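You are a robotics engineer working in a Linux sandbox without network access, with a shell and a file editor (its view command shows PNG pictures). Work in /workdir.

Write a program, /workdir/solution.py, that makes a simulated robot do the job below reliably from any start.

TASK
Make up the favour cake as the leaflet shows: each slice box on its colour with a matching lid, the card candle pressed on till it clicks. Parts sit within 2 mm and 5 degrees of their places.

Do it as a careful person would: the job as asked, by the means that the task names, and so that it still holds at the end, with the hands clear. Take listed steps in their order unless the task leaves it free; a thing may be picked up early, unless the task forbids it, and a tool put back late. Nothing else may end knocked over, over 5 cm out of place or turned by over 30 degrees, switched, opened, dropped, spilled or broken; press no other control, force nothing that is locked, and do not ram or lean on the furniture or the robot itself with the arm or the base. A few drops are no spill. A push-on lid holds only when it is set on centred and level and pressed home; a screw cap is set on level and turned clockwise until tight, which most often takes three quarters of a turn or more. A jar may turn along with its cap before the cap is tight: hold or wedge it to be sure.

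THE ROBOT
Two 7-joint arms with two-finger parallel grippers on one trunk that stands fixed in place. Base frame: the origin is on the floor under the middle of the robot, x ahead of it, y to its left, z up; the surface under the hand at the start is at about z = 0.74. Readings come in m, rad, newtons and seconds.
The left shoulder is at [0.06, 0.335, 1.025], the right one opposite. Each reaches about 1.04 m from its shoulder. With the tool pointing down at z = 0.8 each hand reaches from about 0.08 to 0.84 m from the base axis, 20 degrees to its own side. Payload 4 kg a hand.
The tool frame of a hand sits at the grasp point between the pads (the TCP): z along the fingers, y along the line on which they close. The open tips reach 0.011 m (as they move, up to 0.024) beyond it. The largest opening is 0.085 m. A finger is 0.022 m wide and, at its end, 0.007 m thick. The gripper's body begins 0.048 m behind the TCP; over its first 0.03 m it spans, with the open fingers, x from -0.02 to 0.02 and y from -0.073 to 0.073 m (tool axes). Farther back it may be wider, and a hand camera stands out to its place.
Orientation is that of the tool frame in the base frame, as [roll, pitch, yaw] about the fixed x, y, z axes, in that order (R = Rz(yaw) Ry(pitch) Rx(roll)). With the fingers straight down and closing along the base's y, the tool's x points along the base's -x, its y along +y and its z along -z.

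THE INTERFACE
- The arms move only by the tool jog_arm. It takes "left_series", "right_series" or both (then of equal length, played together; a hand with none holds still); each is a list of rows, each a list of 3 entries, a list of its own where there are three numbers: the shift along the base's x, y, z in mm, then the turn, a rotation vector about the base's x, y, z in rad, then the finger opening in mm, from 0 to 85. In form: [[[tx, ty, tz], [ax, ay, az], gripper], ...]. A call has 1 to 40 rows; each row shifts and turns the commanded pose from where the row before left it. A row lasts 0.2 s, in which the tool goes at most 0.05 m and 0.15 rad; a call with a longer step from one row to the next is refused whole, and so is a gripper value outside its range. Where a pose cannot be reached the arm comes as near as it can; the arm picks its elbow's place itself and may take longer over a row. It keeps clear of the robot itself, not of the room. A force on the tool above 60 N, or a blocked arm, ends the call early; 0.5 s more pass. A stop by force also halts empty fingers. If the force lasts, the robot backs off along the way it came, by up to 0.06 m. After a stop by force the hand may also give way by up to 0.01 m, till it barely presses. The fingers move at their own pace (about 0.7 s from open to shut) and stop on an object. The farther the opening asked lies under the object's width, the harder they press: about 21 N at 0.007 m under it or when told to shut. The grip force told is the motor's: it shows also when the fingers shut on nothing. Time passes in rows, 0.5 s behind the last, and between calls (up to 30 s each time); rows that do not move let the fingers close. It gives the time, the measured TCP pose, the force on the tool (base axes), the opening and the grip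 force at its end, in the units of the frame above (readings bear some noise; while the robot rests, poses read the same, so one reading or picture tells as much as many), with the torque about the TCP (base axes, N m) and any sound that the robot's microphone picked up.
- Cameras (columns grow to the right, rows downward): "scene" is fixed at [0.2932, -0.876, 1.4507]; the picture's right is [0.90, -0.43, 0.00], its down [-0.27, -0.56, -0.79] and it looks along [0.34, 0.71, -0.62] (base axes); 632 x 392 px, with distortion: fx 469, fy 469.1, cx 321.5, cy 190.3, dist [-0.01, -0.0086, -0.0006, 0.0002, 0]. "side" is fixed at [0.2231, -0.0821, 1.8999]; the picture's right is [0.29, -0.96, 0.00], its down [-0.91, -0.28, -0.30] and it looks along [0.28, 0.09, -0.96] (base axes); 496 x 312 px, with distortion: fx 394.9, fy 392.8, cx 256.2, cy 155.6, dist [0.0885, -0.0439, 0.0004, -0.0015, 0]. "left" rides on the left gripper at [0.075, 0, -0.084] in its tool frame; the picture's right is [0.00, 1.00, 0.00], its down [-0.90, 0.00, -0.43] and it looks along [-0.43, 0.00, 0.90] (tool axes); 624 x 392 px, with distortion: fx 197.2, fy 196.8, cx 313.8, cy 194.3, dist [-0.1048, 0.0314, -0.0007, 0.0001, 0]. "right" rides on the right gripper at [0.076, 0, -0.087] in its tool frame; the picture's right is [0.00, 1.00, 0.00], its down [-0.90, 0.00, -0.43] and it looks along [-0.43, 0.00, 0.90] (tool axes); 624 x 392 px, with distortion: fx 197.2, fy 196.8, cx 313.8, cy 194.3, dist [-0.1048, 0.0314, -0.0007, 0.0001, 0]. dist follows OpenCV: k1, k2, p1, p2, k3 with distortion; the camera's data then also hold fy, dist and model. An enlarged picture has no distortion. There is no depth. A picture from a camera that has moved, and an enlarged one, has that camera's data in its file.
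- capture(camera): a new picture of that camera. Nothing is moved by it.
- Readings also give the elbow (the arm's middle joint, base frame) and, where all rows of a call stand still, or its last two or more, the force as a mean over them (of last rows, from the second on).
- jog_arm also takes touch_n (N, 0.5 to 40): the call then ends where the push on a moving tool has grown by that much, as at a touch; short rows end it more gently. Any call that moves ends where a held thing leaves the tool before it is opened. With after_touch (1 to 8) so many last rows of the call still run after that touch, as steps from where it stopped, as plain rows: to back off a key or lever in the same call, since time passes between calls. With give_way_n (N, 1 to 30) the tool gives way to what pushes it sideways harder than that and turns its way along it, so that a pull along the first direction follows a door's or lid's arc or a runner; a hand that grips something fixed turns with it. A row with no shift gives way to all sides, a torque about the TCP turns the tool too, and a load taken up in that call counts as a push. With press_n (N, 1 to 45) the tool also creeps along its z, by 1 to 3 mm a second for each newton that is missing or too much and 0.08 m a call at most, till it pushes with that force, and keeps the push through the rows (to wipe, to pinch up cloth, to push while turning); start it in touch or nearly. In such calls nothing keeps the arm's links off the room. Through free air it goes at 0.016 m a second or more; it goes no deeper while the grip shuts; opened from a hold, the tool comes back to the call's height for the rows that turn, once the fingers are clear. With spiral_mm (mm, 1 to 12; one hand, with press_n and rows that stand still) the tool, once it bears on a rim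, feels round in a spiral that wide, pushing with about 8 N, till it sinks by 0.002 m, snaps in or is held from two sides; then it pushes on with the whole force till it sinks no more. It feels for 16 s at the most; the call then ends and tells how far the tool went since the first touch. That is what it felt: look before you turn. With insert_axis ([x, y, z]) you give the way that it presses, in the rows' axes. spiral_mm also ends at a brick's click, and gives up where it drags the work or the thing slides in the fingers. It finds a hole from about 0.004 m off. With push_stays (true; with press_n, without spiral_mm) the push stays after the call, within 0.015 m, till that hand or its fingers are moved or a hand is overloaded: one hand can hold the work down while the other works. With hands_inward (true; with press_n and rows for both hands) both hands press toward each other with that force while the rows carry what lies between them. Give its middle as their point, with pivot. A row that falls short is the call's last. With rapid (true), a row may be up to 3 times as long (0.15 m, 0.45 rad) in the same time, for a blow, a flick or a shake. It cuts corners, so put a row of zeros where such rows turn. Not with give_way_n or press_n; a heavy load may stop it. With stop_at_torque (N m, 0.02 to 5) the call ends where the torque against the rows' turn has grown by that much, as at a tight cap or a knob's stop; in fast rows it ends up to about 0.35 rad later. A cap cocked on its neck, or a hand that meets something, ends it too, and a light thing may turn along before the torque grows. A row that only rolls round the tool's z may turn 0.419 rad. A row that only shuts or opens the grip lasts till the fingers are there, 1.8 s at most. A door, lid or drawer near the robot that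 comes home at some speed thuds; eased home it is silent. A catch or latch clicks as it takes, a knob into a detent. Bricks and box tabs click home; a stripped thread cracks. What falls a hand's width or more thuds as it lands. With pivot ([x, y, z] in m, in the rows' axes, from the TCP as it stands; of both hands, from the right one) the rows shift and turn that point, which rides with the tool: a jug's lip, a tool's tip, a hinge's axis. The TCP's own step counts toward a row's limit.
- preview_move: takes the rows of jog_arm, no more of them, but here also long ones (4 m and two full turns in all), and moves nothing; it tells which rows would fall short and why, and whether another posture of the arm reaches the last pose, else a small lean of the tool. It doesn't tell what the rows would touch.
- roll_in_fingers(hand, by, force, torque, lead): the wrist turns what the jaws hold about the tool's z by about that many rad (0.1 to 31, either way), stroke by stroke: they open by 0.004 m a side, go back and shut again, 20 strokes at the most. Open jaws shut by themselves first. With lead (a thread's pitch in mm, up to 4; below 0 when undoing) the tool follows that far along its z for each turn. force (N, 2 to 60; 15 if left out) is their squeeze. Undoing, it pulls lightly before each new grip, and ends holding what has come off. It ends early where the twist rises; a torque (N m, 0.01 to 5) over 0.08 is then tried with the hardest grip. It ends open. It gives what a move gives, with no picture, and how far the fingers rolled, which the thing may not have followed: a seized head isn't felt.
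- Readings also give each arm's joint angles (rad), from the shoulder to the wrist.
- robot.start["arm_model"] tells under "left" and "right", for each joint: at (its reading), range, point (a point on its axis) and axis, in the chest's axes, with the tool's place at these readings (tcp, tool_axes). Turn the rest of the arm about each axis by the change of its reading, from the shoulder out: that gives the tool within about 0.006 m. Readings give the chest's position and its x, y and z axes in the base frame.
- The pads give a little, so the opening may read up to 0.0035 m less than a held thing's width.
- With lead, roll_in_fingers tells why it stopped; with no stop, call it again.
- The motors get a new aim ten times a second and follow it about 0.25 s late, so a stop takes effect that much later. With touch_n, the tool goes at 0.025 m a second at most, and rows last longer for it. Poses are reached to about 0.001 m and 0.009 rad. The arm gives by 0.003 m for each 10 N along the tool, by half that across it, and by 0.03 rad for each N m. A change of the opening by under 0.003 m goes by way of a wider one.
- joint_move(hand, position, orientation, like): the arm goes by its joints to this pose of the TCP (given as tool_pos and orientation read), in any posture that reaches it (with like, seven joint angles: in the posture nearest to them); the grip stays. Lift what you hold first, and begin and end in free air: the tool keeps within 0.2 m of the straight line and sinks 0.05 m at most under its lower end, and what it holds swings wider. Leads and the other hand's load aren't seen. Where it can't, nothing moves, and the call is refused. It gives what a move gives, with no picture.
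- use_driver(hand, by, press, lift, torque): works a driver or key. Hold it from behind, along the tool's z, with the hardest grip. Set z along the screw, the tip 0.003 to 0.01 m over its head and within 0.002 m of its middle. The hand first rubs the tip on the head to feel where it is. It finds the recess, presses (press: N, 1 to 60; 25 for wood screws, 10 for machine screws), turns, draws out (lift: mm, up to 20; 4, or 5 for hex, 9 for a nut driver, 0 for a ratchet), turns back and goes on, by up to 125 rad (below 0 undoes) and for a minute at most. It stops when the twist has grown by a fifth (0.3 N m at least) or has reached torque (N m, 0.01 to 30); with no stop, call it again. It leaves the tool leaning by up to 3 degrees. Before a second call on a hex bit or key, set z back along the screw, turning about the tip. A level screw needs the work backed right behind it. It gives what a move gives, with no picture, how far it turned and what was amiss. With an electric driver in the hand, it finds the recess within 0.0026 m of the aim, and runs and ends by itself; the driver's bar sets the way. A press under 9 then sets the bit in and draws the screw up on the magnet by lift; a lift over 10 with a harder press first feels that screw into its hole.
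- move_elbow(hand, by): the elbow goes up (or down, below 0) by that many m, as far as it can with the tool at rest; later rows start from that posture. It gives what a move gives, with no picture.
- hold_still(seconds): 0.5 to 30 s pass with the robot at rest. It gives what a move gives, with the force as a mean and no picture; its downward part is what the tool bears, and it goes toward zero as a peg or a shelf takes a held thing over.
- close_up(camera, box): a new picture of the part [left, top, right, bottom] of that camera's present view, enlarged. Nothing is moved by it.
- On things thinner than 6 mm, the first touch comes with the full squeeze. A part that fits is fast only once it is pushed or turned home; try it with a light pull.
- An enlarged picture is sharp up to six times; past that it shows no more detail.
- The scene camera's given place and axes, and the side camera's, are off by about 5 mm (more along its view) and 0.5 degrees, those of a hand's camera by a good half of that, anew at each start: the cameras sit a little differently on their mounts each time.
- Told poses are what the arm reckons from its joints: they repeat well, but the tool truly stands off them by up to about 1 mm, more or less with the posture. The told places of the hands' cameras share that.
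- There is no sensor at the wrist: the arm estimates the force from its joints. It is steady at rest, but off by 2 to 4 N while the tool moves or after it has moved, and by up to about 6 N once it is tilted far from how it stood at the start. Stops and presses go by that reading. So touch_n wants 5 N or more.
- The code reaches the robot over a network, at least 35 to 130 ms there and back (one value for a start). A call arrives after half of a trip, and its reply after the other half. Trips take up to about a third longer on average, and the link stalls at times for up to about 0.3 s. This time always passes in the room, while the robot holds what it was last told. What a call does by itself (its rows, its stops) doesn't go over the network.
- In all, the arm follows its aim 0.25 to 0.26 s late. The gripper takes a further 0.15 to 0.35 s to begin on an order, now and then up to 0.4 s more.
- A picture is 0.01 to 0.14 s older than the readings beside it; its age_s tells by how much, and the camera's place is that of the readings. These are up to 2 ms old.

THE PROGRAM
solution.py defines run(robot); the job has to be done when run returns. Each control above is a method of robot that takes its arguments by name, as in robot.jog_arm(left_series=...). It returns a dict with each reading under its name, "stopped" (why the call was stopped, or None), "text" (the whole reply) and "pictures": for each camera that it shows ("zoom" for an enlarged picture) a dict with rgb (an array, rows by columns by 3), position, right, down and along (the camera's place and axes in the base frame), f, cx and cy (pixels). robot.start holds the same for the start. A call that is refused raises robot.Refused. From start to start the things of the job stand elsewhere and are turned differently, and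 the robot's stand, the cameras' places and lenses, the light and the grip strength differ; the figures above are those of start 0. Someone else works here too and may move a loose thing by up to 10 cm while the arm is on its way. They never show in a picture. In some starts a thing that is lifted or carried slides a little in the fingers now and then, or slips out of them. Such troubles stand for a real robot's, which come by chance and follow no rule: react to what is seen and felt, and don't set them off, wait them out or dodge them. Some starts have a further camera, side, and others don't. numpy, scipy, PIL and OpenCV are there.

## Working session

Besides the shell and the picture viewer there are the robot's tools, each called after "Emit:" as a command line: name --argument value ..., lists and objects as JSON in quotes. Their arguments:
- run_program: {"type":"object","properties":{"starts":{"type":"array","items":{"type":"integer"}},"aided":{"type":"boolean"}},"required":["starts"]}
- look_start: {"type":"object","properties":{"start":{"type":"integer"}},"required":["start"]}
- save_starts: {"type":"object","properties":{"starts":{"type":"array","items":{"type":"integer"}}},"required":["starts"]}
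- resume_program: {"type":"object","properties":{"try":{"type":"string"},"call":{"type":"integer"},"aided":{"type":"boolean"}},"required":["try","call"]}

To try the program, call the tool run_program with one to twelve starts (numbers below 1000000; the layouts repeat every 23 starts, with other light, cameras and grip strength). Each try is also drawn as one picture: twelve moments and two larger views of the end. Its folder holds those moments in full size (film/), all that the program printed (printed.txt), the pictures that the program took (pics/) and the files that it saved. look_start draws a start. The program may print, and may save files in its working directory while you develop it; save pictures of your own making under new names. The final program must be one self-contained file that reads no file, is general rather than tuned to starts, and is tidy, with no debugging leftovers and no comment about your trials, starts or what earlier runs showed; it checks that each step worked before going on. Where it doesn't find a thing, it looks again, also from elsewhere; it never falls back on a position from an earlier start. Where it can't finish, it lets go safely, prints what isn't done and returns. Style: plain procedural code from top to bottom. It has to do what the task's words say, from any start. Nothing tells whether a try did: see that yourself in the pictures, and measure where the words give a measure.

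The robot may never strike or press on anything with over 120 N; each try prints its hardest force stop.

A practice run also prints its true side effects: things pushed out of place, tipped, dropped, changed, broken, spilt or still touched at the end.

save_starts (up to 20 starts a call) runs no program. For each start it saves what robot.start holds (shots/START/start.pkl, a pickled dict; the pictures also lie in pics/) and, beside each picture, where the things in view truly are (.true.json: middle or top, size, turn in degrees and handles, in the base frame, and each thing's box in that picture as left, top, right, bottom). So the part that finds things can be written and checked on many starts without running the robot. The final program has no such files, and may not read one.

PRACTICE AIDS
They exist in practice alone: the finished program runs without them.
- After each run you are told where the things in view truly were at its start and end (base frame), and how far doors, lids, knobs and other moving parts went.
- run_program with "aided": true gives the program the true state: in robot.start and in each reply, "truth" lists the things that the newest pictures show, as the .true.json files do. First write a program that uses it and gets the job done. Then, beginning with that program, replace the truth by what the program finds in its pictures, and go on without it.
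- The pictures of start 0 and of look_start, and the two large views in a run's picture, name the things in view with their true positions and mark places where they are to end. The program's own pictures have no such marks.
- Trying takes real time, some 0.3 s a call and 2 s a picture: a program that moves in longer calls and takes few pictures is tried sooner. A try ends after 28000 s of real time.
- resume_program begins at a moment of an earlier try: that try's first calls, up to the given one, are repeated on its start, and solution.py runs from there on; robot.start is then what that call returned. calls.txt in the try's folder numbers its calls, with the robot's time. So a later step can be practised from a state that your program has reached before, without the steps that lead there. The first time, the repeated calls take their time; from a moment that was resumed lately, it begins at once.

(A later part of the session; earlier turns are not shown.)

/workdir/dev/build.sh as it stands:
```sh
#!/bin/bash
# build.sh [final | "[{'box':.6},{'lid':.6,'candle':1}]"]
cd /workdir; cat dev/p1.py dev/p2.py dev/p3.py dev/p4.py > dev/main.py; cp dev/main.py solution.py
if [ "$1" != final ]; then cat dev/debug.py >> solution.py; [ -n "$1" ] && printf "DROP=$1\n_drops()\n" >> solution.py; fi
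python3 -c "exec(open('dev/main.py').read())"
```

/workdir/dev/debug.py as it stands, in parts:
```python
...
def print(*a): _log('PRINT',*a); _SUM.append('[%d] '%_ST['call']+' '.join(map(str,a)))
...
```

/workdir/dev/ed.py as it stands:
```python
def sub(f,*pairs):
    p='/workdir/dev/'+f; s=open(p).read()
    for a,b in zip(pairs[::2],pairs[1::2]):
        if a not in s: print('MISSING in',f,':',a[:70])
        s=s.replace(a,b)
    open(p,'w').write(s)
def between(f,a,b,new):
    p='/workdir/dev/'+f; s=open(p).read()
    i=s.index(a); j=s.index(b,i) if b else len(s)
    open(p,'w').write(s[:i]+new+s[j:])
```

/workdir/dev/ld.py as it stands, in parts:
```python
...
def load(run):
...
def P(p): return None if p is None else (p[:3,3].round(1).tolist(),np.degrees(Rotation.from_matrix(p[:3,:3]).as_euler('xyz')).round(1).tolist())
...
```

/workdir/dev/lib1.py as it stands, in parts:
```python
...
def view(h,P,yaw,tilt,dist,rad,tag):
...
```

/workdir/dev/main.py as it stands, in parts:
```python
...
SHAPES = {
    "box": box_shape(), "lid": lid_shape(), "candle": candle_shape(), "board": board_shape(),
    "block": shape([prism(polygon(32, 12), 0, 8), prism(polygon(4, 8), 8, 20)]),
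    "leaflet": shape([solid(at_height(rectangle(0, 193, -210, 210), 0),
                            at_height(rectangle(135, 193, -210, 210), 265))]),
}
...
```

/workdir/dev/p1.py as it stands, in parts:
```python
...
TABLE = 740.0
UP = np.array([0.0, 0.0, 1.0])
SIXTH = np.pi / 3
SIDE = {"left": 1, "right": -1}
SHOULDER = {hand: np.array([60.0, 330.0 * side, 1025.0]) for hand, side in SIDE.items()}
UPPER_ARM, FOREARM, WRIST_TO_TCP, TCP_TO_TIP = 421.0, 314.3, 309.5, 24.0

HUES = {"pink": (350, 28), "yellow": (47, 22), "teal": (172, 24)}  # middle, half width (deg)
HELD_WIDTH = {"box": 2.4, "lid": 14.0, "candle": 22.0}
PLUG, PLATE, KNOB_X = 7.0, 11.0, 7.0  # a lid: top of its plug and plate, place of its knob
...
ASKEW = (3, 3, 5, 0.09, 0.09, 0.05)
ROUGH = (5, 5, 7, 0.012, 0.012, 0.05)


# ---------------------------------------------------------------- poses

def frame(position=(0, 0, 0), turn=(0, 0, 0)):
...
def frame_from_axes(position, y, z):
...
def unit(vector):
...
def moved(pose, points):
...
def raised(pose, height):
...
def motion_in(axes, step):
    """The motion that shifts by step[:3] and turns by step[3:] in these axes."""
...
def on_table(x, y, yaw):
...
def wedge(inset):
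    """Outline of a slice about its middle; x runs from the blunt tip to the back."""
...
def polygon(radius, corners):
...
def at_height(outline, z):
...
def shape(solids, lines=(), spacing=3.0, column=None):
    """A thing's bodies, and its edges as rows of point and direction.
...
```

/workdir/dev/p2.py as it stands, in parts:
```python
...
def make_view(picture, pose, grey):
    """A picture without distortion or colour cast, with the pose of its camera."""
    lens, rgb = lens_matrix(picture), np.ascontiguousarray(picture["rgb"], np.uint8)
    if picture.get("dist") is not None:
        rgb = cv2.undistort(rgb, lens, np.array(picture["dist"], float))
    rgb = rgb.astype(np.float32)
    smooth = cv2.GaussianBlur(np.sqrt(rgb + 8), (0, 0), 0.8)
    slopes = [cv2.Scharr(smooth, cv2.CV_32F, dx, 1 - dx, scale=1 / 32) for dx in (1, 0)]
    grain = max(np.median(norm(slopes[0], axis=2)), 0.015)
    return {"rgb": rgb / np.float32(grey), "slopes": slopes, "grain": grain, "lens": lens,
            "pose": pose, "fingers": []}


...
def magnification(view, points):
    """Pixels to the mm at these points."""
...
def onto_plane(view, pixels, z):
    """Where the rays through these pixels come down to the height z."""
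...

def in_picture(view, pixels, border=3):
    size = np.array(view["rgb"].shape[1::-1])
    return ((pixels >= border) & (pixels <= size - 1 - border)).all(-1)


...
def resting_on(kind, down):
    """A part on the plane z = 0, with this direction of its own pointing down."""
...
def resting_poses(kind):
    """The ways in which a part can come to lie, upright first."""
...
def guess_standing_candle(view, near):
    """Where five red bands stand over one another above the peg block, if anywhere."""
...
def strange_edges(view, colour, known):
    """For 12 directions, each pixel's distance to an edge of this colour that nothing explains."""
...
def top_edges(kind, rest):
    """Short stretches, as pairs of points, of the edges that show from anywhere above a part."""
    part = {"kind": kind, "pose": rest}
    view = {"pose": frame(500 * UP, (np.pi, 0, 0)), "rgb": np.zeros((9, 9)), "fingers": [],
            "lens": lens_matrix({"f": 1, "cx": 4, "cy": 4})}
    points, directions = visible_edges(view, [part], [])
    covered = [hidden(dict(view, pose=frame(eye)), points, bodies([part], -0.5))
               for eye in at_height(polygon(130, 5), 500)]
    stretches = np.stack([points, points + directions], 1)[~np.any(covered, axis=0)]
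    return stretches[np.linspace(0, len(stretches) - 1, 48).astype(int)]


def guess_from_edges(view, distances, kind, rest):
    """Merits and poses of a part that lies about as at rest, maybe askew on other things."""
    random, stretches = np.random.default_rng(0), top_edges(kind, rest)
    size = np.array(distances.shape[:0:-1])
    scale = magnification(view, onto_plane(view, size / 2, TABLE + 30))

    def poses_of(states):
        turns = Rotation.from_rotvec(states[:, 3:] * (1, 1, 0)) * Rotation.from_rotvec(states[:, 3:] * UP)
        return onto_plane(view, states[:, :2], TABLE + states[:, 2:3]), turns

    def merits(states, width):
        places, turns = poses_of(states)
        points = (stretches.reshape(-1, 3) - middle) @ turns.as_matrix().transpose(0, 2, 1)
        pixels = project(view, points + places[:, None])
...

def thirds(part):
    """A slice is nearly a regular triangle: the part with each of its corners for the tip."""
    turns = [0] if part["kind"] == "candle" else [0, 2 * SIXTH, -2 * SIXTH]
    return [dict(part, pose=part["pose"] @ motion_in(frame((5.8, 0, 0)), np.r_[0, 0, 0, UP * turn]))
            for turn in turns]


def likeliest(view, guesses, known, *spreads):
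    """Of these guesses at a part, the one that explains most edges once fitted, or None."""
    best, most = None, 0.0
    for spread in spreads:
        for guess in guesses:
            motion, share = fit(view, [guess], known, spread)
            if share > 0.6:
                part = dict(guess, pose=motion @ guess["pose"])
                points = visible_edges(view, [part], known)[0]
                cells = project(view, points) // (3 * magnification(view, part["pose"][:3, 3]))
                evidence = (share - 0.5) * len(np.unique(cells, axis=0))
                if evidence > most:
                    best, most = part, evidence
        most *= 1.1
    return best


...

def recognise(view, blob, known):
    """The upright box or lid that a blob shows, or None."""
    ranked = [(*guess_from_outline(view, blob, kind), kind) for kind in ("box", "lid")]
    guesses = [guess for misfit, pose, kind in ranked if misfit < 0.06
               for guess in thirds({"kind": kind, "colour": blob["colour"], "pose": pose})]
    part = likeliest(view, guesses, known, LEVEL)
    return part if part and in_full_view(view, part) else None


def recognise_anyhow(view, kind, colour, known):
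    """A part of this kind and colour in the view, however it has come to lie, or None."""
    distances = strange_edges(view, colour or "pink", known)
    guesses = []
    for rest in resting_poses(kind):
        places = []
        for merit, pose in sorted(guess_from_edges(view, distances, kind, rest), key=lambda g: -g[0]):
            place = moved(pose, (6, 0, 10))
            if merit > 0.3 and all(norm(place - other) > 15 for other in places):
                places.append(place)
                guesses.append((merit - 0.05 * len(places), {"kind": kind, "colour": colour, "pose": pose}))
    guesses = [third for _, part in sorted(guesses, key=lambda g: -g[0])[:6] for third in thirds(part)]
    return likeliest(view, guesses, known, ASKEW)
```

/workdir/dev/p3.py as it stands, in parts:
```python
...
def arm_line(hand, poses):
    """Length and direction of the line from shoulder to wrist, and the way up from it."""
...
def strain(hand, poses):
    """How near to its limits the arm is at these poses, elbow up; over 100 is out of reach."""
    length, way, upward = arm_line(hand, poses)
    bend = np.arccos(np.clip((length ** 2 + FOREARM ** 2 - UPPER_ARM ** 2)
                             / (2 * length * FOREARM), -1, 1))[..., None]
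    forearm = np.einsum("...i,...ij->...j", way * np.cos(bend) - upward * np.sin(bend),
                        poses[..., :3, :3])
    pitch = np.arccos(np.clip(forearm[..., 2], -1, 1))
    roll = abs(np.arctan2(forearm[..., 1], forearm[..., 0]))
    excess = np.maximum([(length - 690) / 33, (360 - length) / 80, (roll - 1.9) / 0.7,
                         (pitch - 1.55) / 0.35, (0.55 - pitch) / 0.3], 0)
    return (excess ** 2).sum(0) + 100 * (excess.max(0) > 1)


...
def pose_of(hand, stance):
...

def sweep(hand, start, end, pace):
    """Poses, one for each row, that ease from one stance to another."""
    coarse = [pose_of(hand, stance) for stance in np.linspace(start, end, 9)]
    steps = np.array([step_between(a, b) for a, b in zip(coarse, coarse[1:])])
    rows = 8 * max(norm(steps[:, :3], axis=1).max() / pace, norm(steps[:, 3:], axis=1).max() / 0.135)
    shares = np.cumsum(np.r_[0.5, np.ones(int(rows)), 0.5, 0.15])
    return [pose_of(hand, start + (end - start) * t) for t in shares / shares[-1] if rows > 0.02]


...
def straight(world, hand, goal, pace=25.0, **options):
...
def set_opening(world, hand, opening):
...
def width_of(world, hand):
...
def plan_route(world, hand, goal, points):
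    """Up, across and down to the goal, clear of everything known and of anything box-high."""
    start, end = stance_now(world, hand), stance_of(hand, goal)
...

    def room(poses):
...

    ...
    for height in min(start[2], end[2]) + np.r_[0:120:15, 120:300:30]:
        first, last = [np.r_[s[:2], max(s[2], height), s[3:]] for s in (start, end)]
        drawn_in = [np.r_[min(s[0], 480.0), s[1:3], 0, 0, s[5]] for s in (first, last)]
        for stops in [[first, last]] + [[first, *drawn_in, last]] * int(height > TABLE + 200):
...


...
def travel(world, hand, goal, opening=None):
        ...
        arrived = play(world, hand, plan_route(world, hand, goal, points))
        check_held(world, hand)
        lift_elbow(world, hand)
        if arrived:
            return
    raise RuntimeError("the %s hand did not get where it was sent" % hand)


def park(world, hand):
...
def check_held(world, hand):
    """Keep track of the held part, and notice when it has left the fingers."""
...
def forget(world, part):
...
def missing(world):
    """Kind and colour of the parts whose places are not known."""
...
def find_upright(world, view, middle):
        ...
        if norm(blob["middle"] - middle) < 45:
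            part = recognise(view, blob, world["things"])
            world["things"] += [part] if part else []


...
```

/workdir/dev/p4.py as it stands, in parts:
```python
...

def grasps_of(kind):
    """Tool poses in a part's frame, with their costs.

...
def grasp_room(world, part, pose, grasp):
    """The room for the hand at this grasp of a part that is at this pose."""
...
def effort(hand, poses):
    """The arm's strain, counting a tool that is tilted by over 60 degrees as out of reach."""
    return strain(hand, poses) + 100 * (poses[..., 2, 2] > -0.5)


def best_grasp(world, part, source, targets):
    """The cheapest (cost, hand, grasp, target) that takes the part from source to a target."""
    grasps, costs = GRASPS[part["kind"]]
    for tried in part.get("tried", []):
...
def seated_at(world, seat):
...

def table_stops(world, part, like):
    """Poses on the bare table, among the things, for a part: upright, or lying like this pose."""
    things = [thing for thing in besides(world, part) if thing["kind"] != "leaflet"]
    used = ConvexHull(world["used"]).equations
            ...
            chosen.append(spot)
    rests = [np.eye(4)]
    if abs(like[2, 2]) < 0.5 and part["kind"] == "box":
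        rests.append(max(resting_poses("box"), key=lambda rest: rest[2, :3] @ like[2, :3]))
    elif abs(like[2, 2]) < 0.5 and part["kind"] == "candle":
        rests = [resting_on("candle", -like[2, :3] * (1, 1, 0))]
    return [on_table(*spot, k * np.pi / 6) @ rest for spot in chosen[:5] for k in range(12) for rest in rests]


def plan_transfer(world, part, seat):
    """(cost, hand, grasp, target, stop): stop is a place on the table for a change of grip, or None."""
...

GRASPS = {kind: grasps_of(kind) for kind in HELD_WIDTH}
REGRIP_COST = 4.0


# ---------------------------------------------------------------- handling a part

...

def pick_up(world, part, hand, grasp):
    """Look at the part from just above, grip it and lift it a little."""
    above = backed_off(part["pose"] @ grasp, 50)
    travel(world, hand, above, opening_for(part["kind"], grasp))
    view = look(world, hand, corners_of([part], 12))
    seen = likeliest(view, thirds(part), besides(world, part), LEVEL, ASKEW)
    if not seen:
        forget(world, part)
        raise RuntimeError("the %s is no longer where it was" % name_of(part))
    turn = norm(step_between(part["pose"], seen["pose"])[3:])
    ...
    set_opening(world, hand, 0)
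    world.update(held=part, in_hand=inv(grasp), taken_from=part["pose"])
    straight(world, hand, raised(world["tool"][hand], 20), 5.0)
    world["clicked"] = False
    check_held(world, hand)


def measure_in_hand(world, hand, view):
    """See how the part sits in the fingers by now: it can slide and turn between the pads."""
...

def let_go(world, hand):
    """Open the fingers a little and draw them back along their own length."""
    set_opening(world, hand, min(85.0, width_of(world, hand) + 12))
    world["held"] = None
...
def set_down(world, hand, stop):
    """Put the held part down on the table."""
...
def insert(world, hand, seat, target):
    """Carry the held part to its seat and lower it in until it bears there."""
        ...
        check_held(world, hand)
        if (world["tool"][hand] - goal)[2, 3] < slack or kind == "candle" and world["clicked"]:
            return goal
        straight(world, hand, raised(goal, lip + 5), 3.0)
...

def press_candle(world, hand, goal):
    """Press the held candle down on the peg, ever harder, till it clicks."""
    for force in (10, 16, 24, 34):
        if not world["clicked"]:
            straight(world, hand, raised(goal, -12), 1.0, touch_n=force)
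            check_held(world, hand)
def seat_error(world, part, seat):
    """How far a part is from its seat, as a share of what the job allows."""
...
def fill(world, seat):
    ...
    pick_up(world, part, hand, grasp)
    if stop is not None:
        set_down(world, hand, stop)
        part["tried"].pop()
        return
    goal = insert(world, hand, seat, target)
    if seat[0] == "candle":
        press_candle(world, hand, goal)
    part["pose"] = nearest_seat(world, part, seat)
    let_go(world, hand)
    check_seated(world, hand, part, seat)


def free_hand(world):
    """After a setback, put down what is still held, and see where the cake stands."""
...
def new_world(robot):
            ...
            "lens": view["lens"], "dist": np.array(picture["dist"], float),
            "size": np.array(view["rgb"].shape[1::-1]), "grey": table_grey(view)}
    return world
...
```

View /workdir/out/a.png

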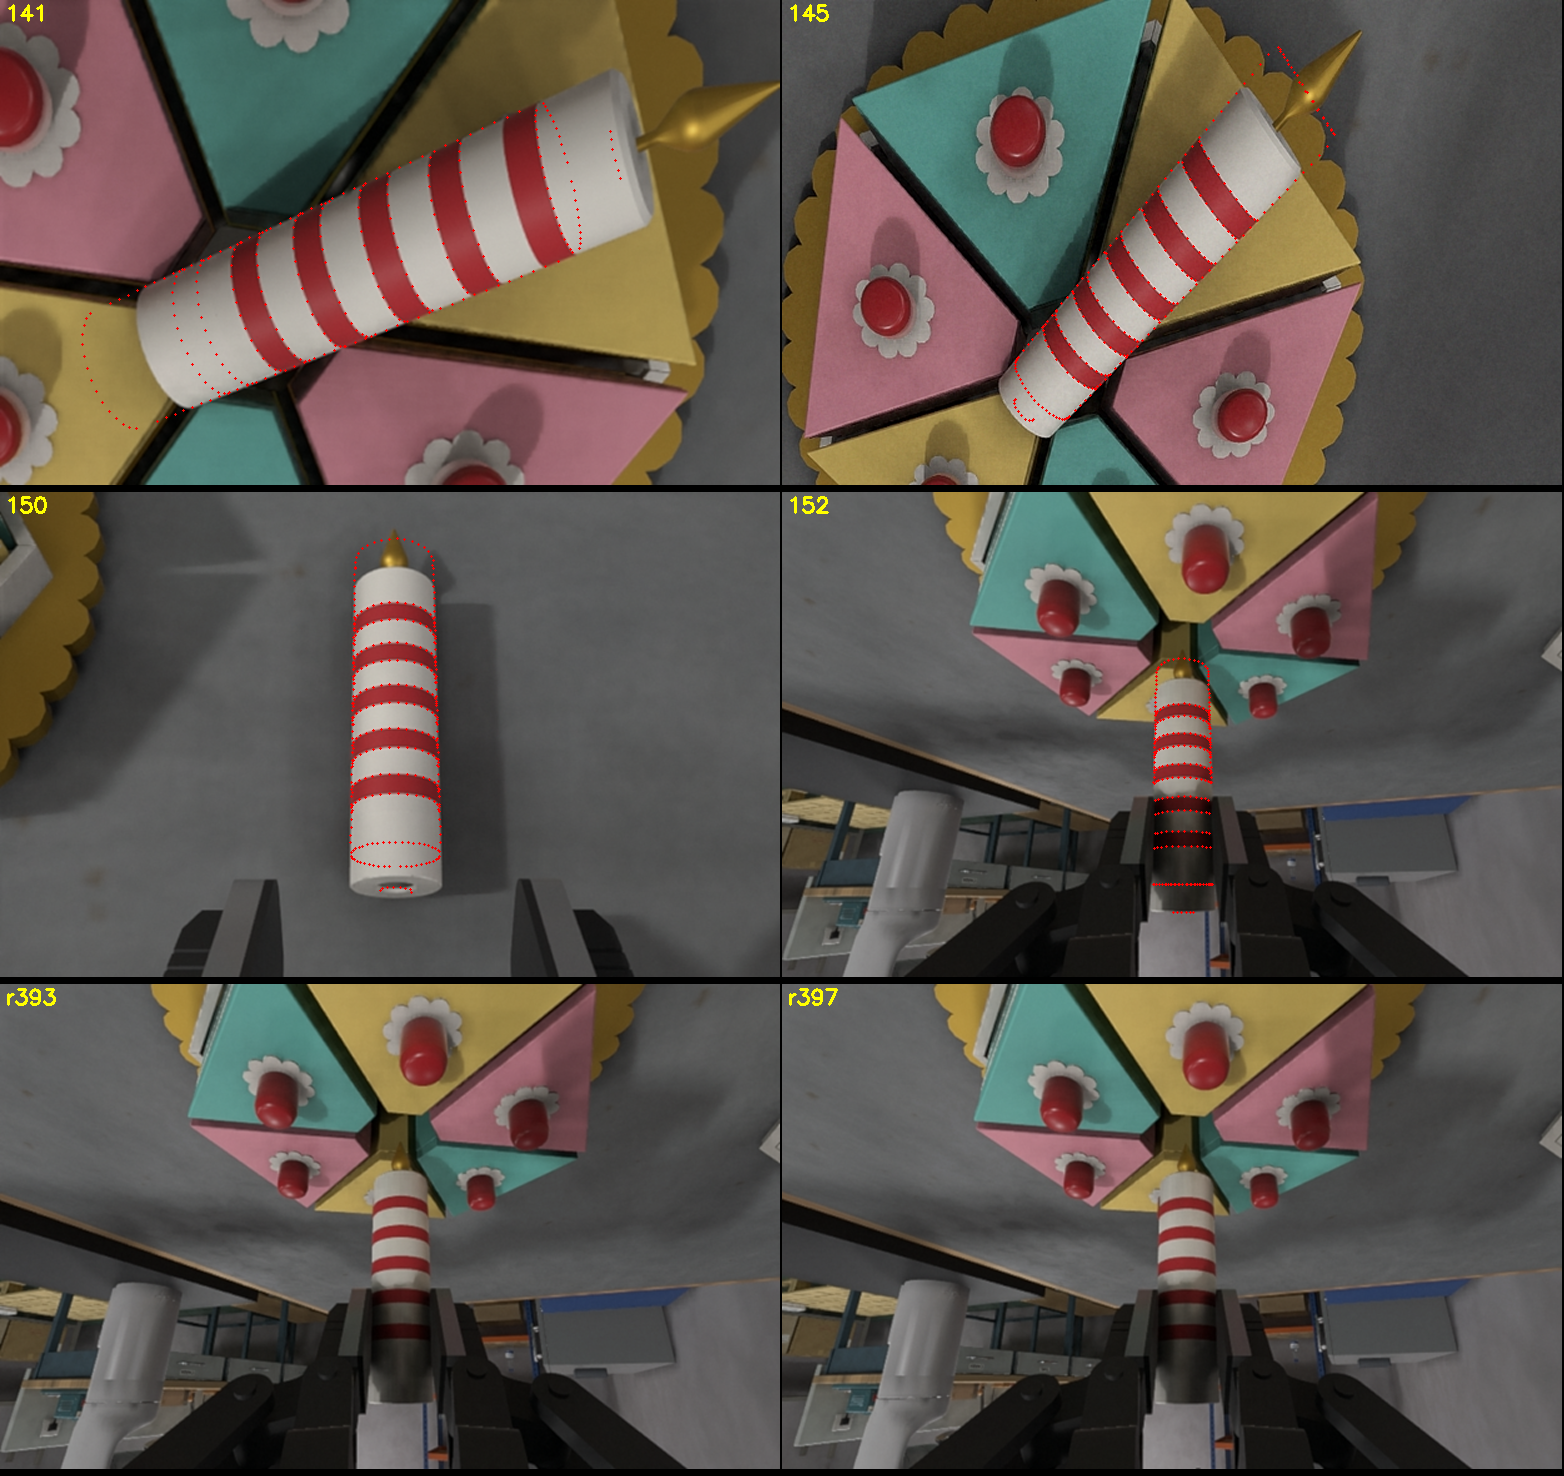

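```bash
cd /workdir
python3 - <<'E'
exec(open('/workdir/dev/ed.py').read())
between('p2.py','def thirds(part):','def likeliest(','''def lookalikes(part):
    """The part in all the poses that are easily taken for one another.

    A slice is nearly a regular triangle; the bands of a lying candle repeat, and run either way.
    """
    if part["kind"] != "candle":
        swaps = [motion_in(frame((5.8, 0, 0)), np.r_[0, 0, 0, UP * k * SIXTH]) for k in (0, 2, -2)]
    elif part["pose"][2, 2] < 0.9:
        swaps = [motion_in(frame(46.5 * UP), np.r_[UP * shift, turn, 0, 0])
                 for shift in (0, -12, 12) for turn in (0, np.pi)]
    else:
        swaps = [np.eye(4)]
    return [dict(part, pose=part["pose"] @ swap) for swap in swaps]


''')
between('p2.py','def recognise_anyhow(',None,'''def recognise_fallen(view, kind, colour, known):
    """A part of this kind and colour in the view, however it has come to lie, or None."""
    distances = strange_edges(view, colour or "pink", known)
    ranked = []
    for rest in resting_poses(kind):
        places = []
        for merit, pose in sorted(guess_from_edges(view, distances, kind, rest), key=lambda g: -g[0]):
            place = moved(pose, (6, 0, 10))
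            if merit > 0.3 and all(norm(place - other) > 15 for other in places):
                places.append(place)
                ranked.append((merit - 0.05 * len(places), pose))
    guesses = [guess for _, pose in sorted(ranked, key=lambda g: -g[0])[:6]
               for guess in lookalikes({"kind": kind, "colour": colour, "pose": pose})]
    if kind == "candle":
        guesses += guess_standing_candle(view, middle_of(view))
    return likeliest(view, guesses, known, ASKEW)


''')
sub('p2.py','''def in_picture(view, pixels, border=3):
    size = np.array(view["rgb"].shape[1::-1])
    return ((pixels >= border) & (pixels <= size - 1 - border)).all(-1)
''','''def middle_of(view):
    return onto_plane(view, view["size"] / 2, TABLE + 30)


def in_picture(view, pixels):
    return ((pixels >= 3) & (pixels <= view["size"] - 4)).all(-1)
''',
'''    return {"rgb": rgb / np.float32(grey), "slopes": slopes, "grain": grain, "lens": lens,
            "pose": pose, "fingers": []}''','''    return {"rgb": rgb / np.float32(grey), "size": np.array(rgb.shape[1::-1]), "slopes": slopes,
            "grain": grain, "lens": lens, "pose": pose, "fingers": []}''',
'"rgb": np.zeros((9, 9)), "fingers": [],','"size": np.array([9, 9]), "fingers": [],',
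'''    size = np.array(distances.shape[:0:-1])
    scale = magnification(view, onto_plane(view, size / 2, TABLE + 30))
''','''    size, scale = view["size"], magnification(view, middle_of(view))
''',
'thirds(','lookalikes(','def recognise(','def recognise_upright(')
sub('p3.py','thirds(','lookalikes(','recognise_anyhow','recognise_fallen','= recognise(','= recognise_upright(',
'''        first, last = [np.r_[s[:2], max(s[2], height), s[3:]] for s in (start, end)]
''','''        first, last = [stance_above(hand, stance, height) for stance in (start, end)]
''',
'''def sweep(hand''','''def stance_above(hand, stance, height):
    """The stance raised to this height, and drawn in where the arm would not reach that far."""
    above = np.r_[stance[:2], max(stance[2], height), stance[3:]]
    length, way, _ = arm_line(hand, pose_of(hand, above))
    excess = length - max(FULL_REACH, arm_line(hand, pose_of(hand, stance))[0])
    above[:2] -= max(0.0, excess) * way[:2] / (way[:2] @ way[:2])
    return above


def sweep(hand''',
'(length - 690) / 33','1 + (length - FULL_REACH) / 33')
sub('p1.py','''UPPER_ARM, FOREARM, WRIST_TO_TCP, TCP_TO_TIP = 421.0, 314.3, 309.5, 24.0
''','''UPPER_ARM, FOREARM, WRIST_TO_TCP, TCP_TO_TIP = 421.0, 314.3, 309.5, 24.0
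FULL_REACH = 723.0  # from shoulder to wrist
''')
sub('p4.py','thirds(','lookalikes(',
'"size": np.array(view["rgb"].shape[1::-1]), "grey"','"size": view["size"], "grey"')
between('p4.py','def grasps_of(kind):','@cache','''def grasps_from_above(kind):
    """Tool poses in a part's frame, with their costs.

    A box is pinched by one wall, a lid is taken by its knob, the candle near its top.
    """
    if kind == "box":
        outline = at_height(wedge(HELD_WIDTH["box"] / 2), 0)
        sides = zip(outline, outline[1:], (0.45, 0.5, 0.55), (0.6, 0.0, 0.6))
        holds = [(a + (b - a) * share, sign * unit(b - a), cost)
                 for a, b, share, cost in sides for sign in (-1, 1)]
    else:
        middle = np.array([KNOB_X if kind == "lid" else 0.0, 0, 0])
        holds = [(middle, way, 0.0) for way in at_height(polygon(1, 24), 0)]
    grasps = []
    for middle, way, cost in holds:
        for lean in np.radians(np.r_[-52:53:4, (-90, -75, 75, 90) * (kind == "candle")]):
            rise, z = 11 * abs(np.sin(lean)), way * np.sin(lean) - UP * np.cos(lean)
            if kind == "box":
                depth = 25 - 7 * abs(lean)
                tips = [way * depth * np.tan(lean) / 2 + UP * (45 - depth + rise)]
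            elif kind == "lid":
                shift = np.sign(lean) * 11 * (np.cos(lean) - 1 + abs(lean))
                tips = [way * shift + UP * (PLATE + 2.5 + rise)]
            else:
                shallow = (7.5 - 11 * np.cos(lean)) / max(0.5, abs(np.sin(lean)))
                tips = [UP * 69 + 16 * z] + [UP * 60 + shallow * z] * int(abs(lean) > 0.75)
            for rank, tip in enumerate(tips):
                pose = frame_from_axes(middle + tip - TCP_TO_TIP * z, np.cross(UP, way), z)
                grasps.append((pose, cost + rank + 1.5 * abs(lean) + 3 * min(lean ** 2, 0.8)))
    return grasps


def grasps_when_fallen(kind):
    """A box on its side is taken from rim to floor, an overturned slice from tip to back."""
    grasps = []
    for sign in (-1, 1):
        for ridge in at_height(polygon(1, 3), 0) if kind == "box" else []:
            for lean in np.radians(np.arange(-30, 31, 10)):
                z = moved(frame(turn=UP * lean), -ridge)
                pose = frame_from_axes((5.8, 0, 22.5) + 24 * ridge, sign * UP, z)
                grasps.append((pose, 1 + abs(lean)))
        for lean in np.radians((-52, -45, 45, 52)) if kind != "candle" else []:
            z = np.array([0, np.sin(lean), np.cos(lean)])
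            corner = 20 * z + 11 * np.sign(lean) * np.array([0, -np.cos(lean), np.sin(lean)])
            depth = PLUG - 0.5 if kind == "lid" else 20
            grasps.append((frame_from_axes(depth * UP - corner, (sign, 0, 0), z), 1.0))
    return grasps


@cache
def grasps_of(kind):
    poses, costs = zip(*grasps_from_above(kind), *grasps_when_fallen(kind))
    return np.array(poses), np.array(costs)


def opening_for(kind, grasp):
    """How wide the fingers are opened on their way to a grasp."""
    tip_to_back, rim_to_floor = grasp[2, 2] > 0.5, abs(grasp[2, 1]) > 0.7
    return 18 + (56 if tip_to_back else 45 if rim_to_floor else HELD_WIDTH[kind])


''')
sub('p4.py','grasps, costs = GRASPS[part["kind"]]','grasps, costs = grasps_of(part["kind"])',
'''GRASPS = {kind: grasps_of(kind) for kind in HELD_WIDTH}
REGRIP_COST = 4.0


''','',
'''tilted by over 60 degrees as out of reach."""
    return strain(hand, poses) + 100 * (poses[..., 2, 2] > -0.5)''','''tilted by over 66 degrees as out of reach."""
    return strain(hand, poses) + 100 * (poses[..., 2, 2] > -0.4)''',
'''    rests = [np.eye(4)]
    if abs(like[2, 2]) < 0.5 and part["kind"] == "box":
        rests.append(max(resting_poses("box"), key=lambda rest: rest[2, :3] @ like[2, :3]))
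    elif abs(like[2, 2]) < 0.5 and part["kind"] == "candle":
        rests = [resting_on("candle", -like[2, :3] * (1, 1, 0))]
    return [on_table(*spot, k * np.pi / 6) @ rest for spot in chosen[:5] for k in range(12) for rest in rests]
''','''    return [on_table(*spot, k * np.pi / 6) @ rest
            for rest in rests_after(part["kind"], like) for spot in chosen[:5] for k in range(12)]
''',
'''def table_stops(world, part, like):
    """Poses on the bare table, among the things, for a part: upright, or lying like this pose."""
''','''def rests_after(kind, pose):
    """The ways to set down a part that was taken from this pose.

    An overturned slice is stood on a corner, past its balance, to settle right side up.
    """
    if kind == "candle" and pose[2, 2] < 0.5:
        return [resting_on(kind, -pose[2, :3] * (1, 1, 0))]
    rests = [np.eye(4)]
    if pose[2, 2] < -0.5:
        rests += [resting_on(kind, (0, side, -0.37)) for side in (-1, 1)]
    elif kind == "box" and pose[2, 2] < 0.5:
        rests.append(max(resting_poses(kind), key=lambda rest: rest[2, :3] @ pose[2, :3]))
    return rests


def table_stops(world, part, source):
    """Poses on the bare table, among the things, for a part that was taken from this pose."""
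''','rests_after(part["kind"], like)','rests_after(part["kind"], source)',
'''def let_go(world, hand):
    """Open the fingers a little and draw them back along their own length."""
    set_opening(world, hand, min(85.0, width_of(world, hand) + 12))''','''def let_go(world, hand, gap=12):
    """Open the fingers a little and draw them back along their own length."""
    set_opening(world, hand, min(85.0, width_of(world, hand) + gap))''',
'''    check_held(world, hand)
    let_go(world, hand)


def put_aside''','''    check_held(world, hand)
    let_go(world, hand, 18)
    if 0.1 < stop[2, 2] < 0.9:
        forget(world, part)


def put_aside''',
'''def pick_up(world, part, hand, grasp):
    """Look at the part from just above, grip it and lift it a little."""''','''def grip(world, part, hand, grasp):
    """Look at the part from just above, and close the fingers on it."""''',
'''    world.update(held=part, in_hand=inv(grasp), taken_from=part["pose"])
    straight(''','''    world.update(held=part, in_hand=inv(grasp), taken_from=part["pose"])
    check_held(world, hand)


def pick_up(world, part, hand, grasp):
    grip(world, part, hand, grasp)
    straight(''',
'''    pick_up(world, part, hand, grasp)
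    if stop is not None:
        set_down(world, hand, stop)
        part["tried"].pop()
        return
    goal = insert(world, hand, seat, target)
    if seat[0] == "candle":
        press_candle(world, hand, goal)
''','''    if stop is not None:
        pick_up(world, part, hand, grasp)
        set_down(world, hand, stop)
        part["tried"].pop()
        return
    if seat[0] == "candle" and seat_error(world, part, seat) < 2:
        grip(world, part, hand, grasp)
    else:
        pick_up(world, part, hand, grasp)
        insert(world, hand, seat, target)
    if seat[0] == "candle":
        press_candle(world, hand)
''',
'''world["clicked"]:
            return goal''','''world["clicked"]:
            return''',
'''def press_candle(world, hand, goal):
    """Press the held candle down on the peg, ever harder, till it clicks."""
''','''def press_candle(world, hand):
    """Press the held candle down on the peg, ever harder, till it clicks."""
    goal = raised(world["commanded"][hand], -15)
''','straight(world, hand, raised(goal, -12), 1.0, touch_n=force)','straight(world, hand, goal, 1.0, touch_n=force)')
sub('p1.py','''ROUGH = (5, 5, 7, 0.012, 0.012, 0.05)
''','''ROUGH = (5, 5, 7, 0.012, 0.012, 0.05)

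REGRIP_COST = 4.0  # of a stop on the table, against the costs of awkward grasps
''')
E
cat >> dev/debug.py <<'E'

def _resume(blob):
    import base64
    g=globals(); o=g['new_world']
    def new_world(robot):
        w=_pk.loads(base64.b64decode(blob)); w['robot']=robot
        return w
    g['new_world']=new_world
E
cat > dev/resume.sh <<'E'
#!/bin/bash
# resume.sh RUN CALL : debug build that starts from the world saved at that FILL
cd /workdir; dev/build.sh
python3 - "$1" "$2" >> solution.py <<'P'
import sys,pickle,base64,glob
D=pickle.load(open('/workdir/runs/%s/dbg.pkl'%sys.argv[1],'rb'))
print('_resume(%r)'%base64.b64encode(D['ck'][int(sys.argv[2])]).decode())
P
E
chmod +x dev/resume.sh; dev/build.sh; grep -n "thirds\|GRASPS\|recognise_anyhow\|recognise(" dev/*.py | grep -v "^dev/main_0" | cut -c1-150; grep -B1 -A3 "snap" runs/014_start9/log.txt | cut -c1-200
python3 - <<'E'
exec(open('/workdir/dev/ld.py').read())
import time
for run,pose in (('015_start29',([563.0, -143.0, 762.0], [179.5, -25.7, 58.7])),('015_start31',([469.2, 68.2, 762.5], [144.6, -18.8, 12.0])),('015_start36',([404.4, -114.3, 767.9], [-179.9, 42.6, -165.9]))):
    D,d=load(run); ks=sorted(D['ck']); print(ks[-9:])
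    w=pickle.loads(D['ck'][ks[-1]])
    part={'kind':'lid','colour':missing(w)[0][1],'pose':frame(pose[0],Rotation.from_euler('xyz',pose[1],degrees=True).as_rotvec())}
    w['things'].append(part); seat=[s for s in w['seats'] if not seated_at(w,s)][0]
    t=time.time(); r=plan_transfer(w,part,seat); print(round(time.time()-t),r[0],r[1],P(r[2]),P(r[4]))
    G,c=grasps_of('lid')
    for g in G[-8:]: print(round(np.degrees(np.arccos(-(part['pose']@g)[2,2]))),[round(float(effort(h,part['pose']@g)),1) for h in SIDE],round(grasp_room(w,part,part['pose'],g),1))
E
```

```text
dev/bench.py:19:            v=getview(D,i); res=[ev(v,g,[x for x in V['things'] if x is not part],(3,3,1.5,.01,.01,.05)) for g in thirds(part)]
dev/bench.py:31:                    p=recognise(v,b,V['things'])
dev/t1.py:38:        r=recognise(v,b,[board]);print(i,b['colour'],r and (r['kind'],r['pose'][:3,3].round(1),round(np.degrees(yaw_of(r['pose'])),1),r['
[297 538s]   . jog_arm left 2  [615.5, 79.9, 848.9] F [-0.1, 0.4, 0.5] w 0.0221 32.5 q [1.227, -0.272, 1.047, -0.11] 
[298 542s]   . jog_arm left 13 {'touch_n': 6} [614.5, 80.0, 833.8] F [-1.7, 0.8, 4.9] w 0.0221 32.7 q [1.246, -0.272, 1.011, -0.112] !! ['heard: snap']
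[298 542s] DOWN candle tool-goal [-0.1  0.  -0.6] [-1.7, 0.8, 4.9]
[299 543s]   . jog_arm left 1  [614.5, 80.1, 831.6] F [-0.7, 0.3, 1.7] w 0.0343 0.1 q [1.248, -0.274, 1.005, -0.11] 
[300 544s]   . jog_arm left 4  [612.4, 80.7, 873.6] F [-0.9, 0.3, -0.1] w 0.0343 0.1 q [1.215, -0.255, 1.093, -0.124] 
[288, 304, 313, 336, 340, 344, 348, 352, 356]
0 inf None None None
56 [172.9, 0.2] -10.5
50 [159.8, 0.0] 0.8
51 [0.0, 1.0] 0.7
57 [0.2, 0.9] 0.2
56 [174.3, 102.7] 0.3
50 [161.3, 102.8] 0.8
51 [0.0, 0.1] 0.7
57 [0.0, 0.0] -12.6
[287, 308, 317, 331, 335, 342, 346, 350, 354]
1 12.937554971866138 left ([0.0, 9.0, -14.5], [0.0, -52.0, 90.0]) ([560.0, -232.8, 775.5], [69.7, 0.0, 0.0])
25 [0.0, 102.0] 7.0
21 [0.0, 101.7] 7.0
81 [100.8, 217.5] -22.1
88 [100.9, 223.4] -33.3
25 [103.0, 102.0] 7.0
21 [103.1, 101.3] 7.0
81 [100.0, 216.9] -65.0
88 [100.0, 222.9] -76.8
[260, 279, 288, 298, 302, 309, 313, 317, 321]
1 inf None None None
63 [0.6, 0.0] -8.1
59 [0.4, 0.0] -3.7
59 [109.7, 101.5] -3.6
63 [115.0, 0.6] -4.3
63 [1.0, 0.8] -4.4
59 [0.7, 0.6] -3.7
59 [106.6, 101.5] -3.6
63 [111.9, 0.6] -7.7
```

```bash
cd /workdir && python3 - <<'E'
exec(open('/workdir/dev/ed.py').read())
between('p4.py','def grasps_when_fallen(kind):','def opening_for','''def grasps_on_side():
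    """A box that lies on its side can be taken from rim to floor."""
    return [(frame_from_axes((5.8, 0, 22.5) + 24 * ridge, sign * UP, moved(frame(turn=UP * lean), -ridge)),
             1 + abs(lean))
            for ridge in at_height(polygon(1, 3), 0)
            for lean in np.radians(np.arange(-30, 31, 10)) for sign in (-1, 1)]


def grasps_from_below(depth, slants):
    """An overturned slice is taken from tip to back, with a lean that lets the hand turn it over."""
    grasps = []
    for slant in slants:
        axes = frame(turn=(0, slant, 0)) @ frame((-8 * slant, 0, depth + 26 * abs(slant)))
        for lean in np.radians((-52, -45, 45, 52)):
            corner = frame(turn=(lean, 0, 0)) @ frame((0, -11 * np.sign(lean), -20))
            grasps += [(axes @ corner @ frame(turn=UP * roll), 1 + abs(slant))
                       for roll in (np.pi / 2, -np.pi / 2)]
    return grasps


@cache
def grasps_of(kind):
    fallen = {"box": grasps_on_side() + grasps_from_below(20, [0]),
              "lid": grasps_from_below(6, [0, -0.3, 0.3, -0.5, 0.5]), "candle": []}
    poses, costs = zip(*grasps_from_above(kind), *fallen[kind])
    return np.array(poses), np.array(costs)


''')
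E
sed -i 's/thirds(/lookalikes(/; s/recognise(/recognise_upright(/' dev/bench.py; dev/build.sh
cat > dev/t5.py <<'E'
exec(open('/workdir/dev/ld.py').read())
import time
for run,pose in (('015_start29',([563.0, -143.0, 762.0], [179.5, -25.7, 58.7])),('015_start31',([469.2, 68.2, 762.5], [144.6, -18.8, 12.0])),('015_start36',([404.4, -114.3, 767.9], [-179.9, 42.6, -165.9]))):
    D,d=load(run); ks=sorted(D['ck']); print(ks[-9:])
    w=pickle.loads(D['ck'][ks[-1]])
    part={'kind':'lid','colour':missing(w)[0][1],'pose':frame(pose[0],Rotation.from_euler('xyz',pose[1],degrees=True).as_rotvec())}
    w['things'].append(part); seat=[s for s in w['seats'] if not seated_at(w,s)][0]
    t=time.time(); r=plan_transfer(w,part,seat); print(round(time.time()-t),r[0],r[1],P(r[2]),P(r[4]))
    G,c=grasps_of('lid')
    print(np.array([grasp_room(w,part,part['pose'],g) for g in G[-40:]]).reshape(5,8).round(1))
for g in G[-40::8]:
    l=moved(inv(g),SHAPES['lid']['hull']['corners']); print(l[:,1].min().round(1),l[:,1].max().round(1),g[2,2].round(2),opening_for('lid',g))
E
python3 dev/t5.py
```

```text
[288, 304, 313, 336, 340, 344, 348, 352, 356]
2 13.342438928084292 right ([4.7, 6.4, -7.0], [-23.6, -42.5, 106.5]) ([563.6, -186.3, 775.5], [69.7, 0.0, -150.0])
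[[  0.7 -12.1   1.2   1.2   1.2   1.2 -10.1   0.8]
 [  4.  -14.2   4.1   1.7   3.2   3.2 -12.1   2.5]
 [-17.9 -21.8 -16.7 -16.7 -16.7 -16.7 -19.8 -17.2]
 [  1.5 -17.7   1.6  -1.7  -0.1  -0.1 -15.7  -0.3]
 [-33.7 -33.7 -31.  -31.  -30.5 -30.5 -33.1 -33.1]]
[287, 308, 317, 331, 335, 342, 346, 350, 354]
2 12.58027287781832 right ([4.4, 9.0, -6.2], [-26.7, -48.8, 110.7]) ([466.3, -23.6, 775.5], [69.7, 0.0, -120.0])
[[ -32.9  -76.4  -21.7  -64.7    7.4    7.4    7.3    7.3]
 [ -32.2  -77.9  -20.2  -65.1    7.2    7.2    7.2    7.2]
 [ -48.3  -87.1  -36.7  -75.5   -6.4   -6.4   -6.4   -6.4]
 [ -37.2  -82.9  -25.3  -70.2   -0.5   -0.5   -0.7    0.9]
 [ -69.2 -101.4  -46.8  -84.4  -14.8  -14.8  -14.4  -14.4]]
[260, 279, 288, 298, 302, 309, 313, 317, 321]
2 15.925879173001261 right ([-4.9, -6.4, -0.6], [-37.7, -38.4, -64.4]) ([563.6, -306.3, 775.5], [-69.7, 0.0, 30.0])
[[ -3.9  -7.4  -3.3  -3.3  -3.3  -3.3  -7.7  -4. ]
 [-27.9 -27.9 -25.6 -25.6 -25.7 -25.7 -28.  -28. ]
 [  0.8 -11.    1.3   1.3   0.7   1.3 -11.3   0.8]
 [-39.5 -39.5 -38.1 -38.1 -38.1 -38.1 -39.6 -39.6]
 [  2.5 -13.4   2.6   2.3  -1.1   1.2 -13.7  -1.4]]
-29.2 29.2 0.62 74
-28.7 28.2 0.59 74
-28.2 28.7 0.59 74
-26.9 26.9 0.54 74
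-26.9 26.9 0.54 74
```

```bash
cd /workdir && sed -n '311,316p' runs/015_start29/calls.txt | cut -c1-150; dev/resume.sh 015_start29 313; wc -c solution.py
```

```text
311 606.2 s jog_arm
312 607.4 s jog_arm
313 608.6 s jog_arm
314 610.2 s jog_arm
315 610.3 s close_up
316 611.0 s close_up
96719 solution.py
```

Emit:
resume_program --try "015_start29" --call 313 --aided true

```text
start 29: the program ran to its end; ended at 870 s after 108 calls; force stops 0; side effects: none; picture: runs/016_start29/film.png
truly, at the start (base frame, m): cake board middle [0.664, -0.034, 0.754], turned -91.0 degrees; pink slice box middle [0.513, 0.144, 0.762], turned -2.0 degrees; pink slice lid middle [0.865, -0.337, 0.754], turned 1.0 degrees; yellow slice box middle [0.513, -0.032, 0.762], turned -94.0 degrees; yellow slice lid middle [0.575, -0.267, 0.754], turned -35.0 degrees; teal slice box middle [0.786, 0.191, 0.762], turned -89.0 degrees; teal slice lid middle [0.671, -0.215, 0.754], turned 91.0 degrees; pink slice box middle [0.683, 0.266, 0.762], turned -111.0 degrees; pink slice lid middle [0.48, -0.39, 0.754], turned 155.0 degrees; yellow slice box middle [0.67, 0.141, 0.762], turned -152.0 degrees; yellow slice lid middle [0.749, -0.222, 0.754], turned -96.0 degrees; teal slice box middle [0.934, 0.31, 0.762], turned 10.0 degrees; teal slice lid middle [0.694, -0.338, 0.754], turned -165.0 degrees; card candle middle [0.808, 0.087, 0.8], turned -87.0 degrees; peg block middle [0.808, 0.087, 0.75], turned -87.0 degrees
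truly, at the end (base frame, m): cake board middle [0.668, -0.036, 0.754], turned -92.0 degrees; pink slice box middle [0.714, -0.037, 0.768], turned -92.0 degrees; pink slice lid middle [0.625, -0.035, 0.798], turned 88.0 degrees; yellow slice box middle [0.693, 0.003, 0.768], turned -32.0 degrees; yellow slice lid middle [0.693, 0.003, 0.798], turned -32.0 degrees; teal slice box middle [0.691, -0.076, 0.768], turned -152.0 degrees; teal slice lid middle [0.691, -0.076, 0.798], turned -152.0 degrees; pink slice box middle [0.624, -0.034, 0.768], turned 88.0 degrees; pink slice lid middle [0.714, -0.036, 0.798], turned -92.0 degrees; yellow slice box middle [0.645, -0.074, 0.768], turned 148.0 degrees; yellow slice lid middle [0.646, -0.074, 0.798], turned 148.0 degrees; teal slice box middle [0.648, 0.003, 0.768], turned 28.0 degrees; teal slice lid middle [0.648, 0.004, 0.798], turned 28.0 degrees; card candle middle [0.668, -0.036, 0.809], turned -88.0 degrees; brass button middle [0.553, 0.69, 0.746], turned -90.0 degrees; long divider middle [0.617, 0.715, 0.766], turned -90.0 degrees
[108] the cake is made up
real 287 s cpu 69 s, 37 pictures
```

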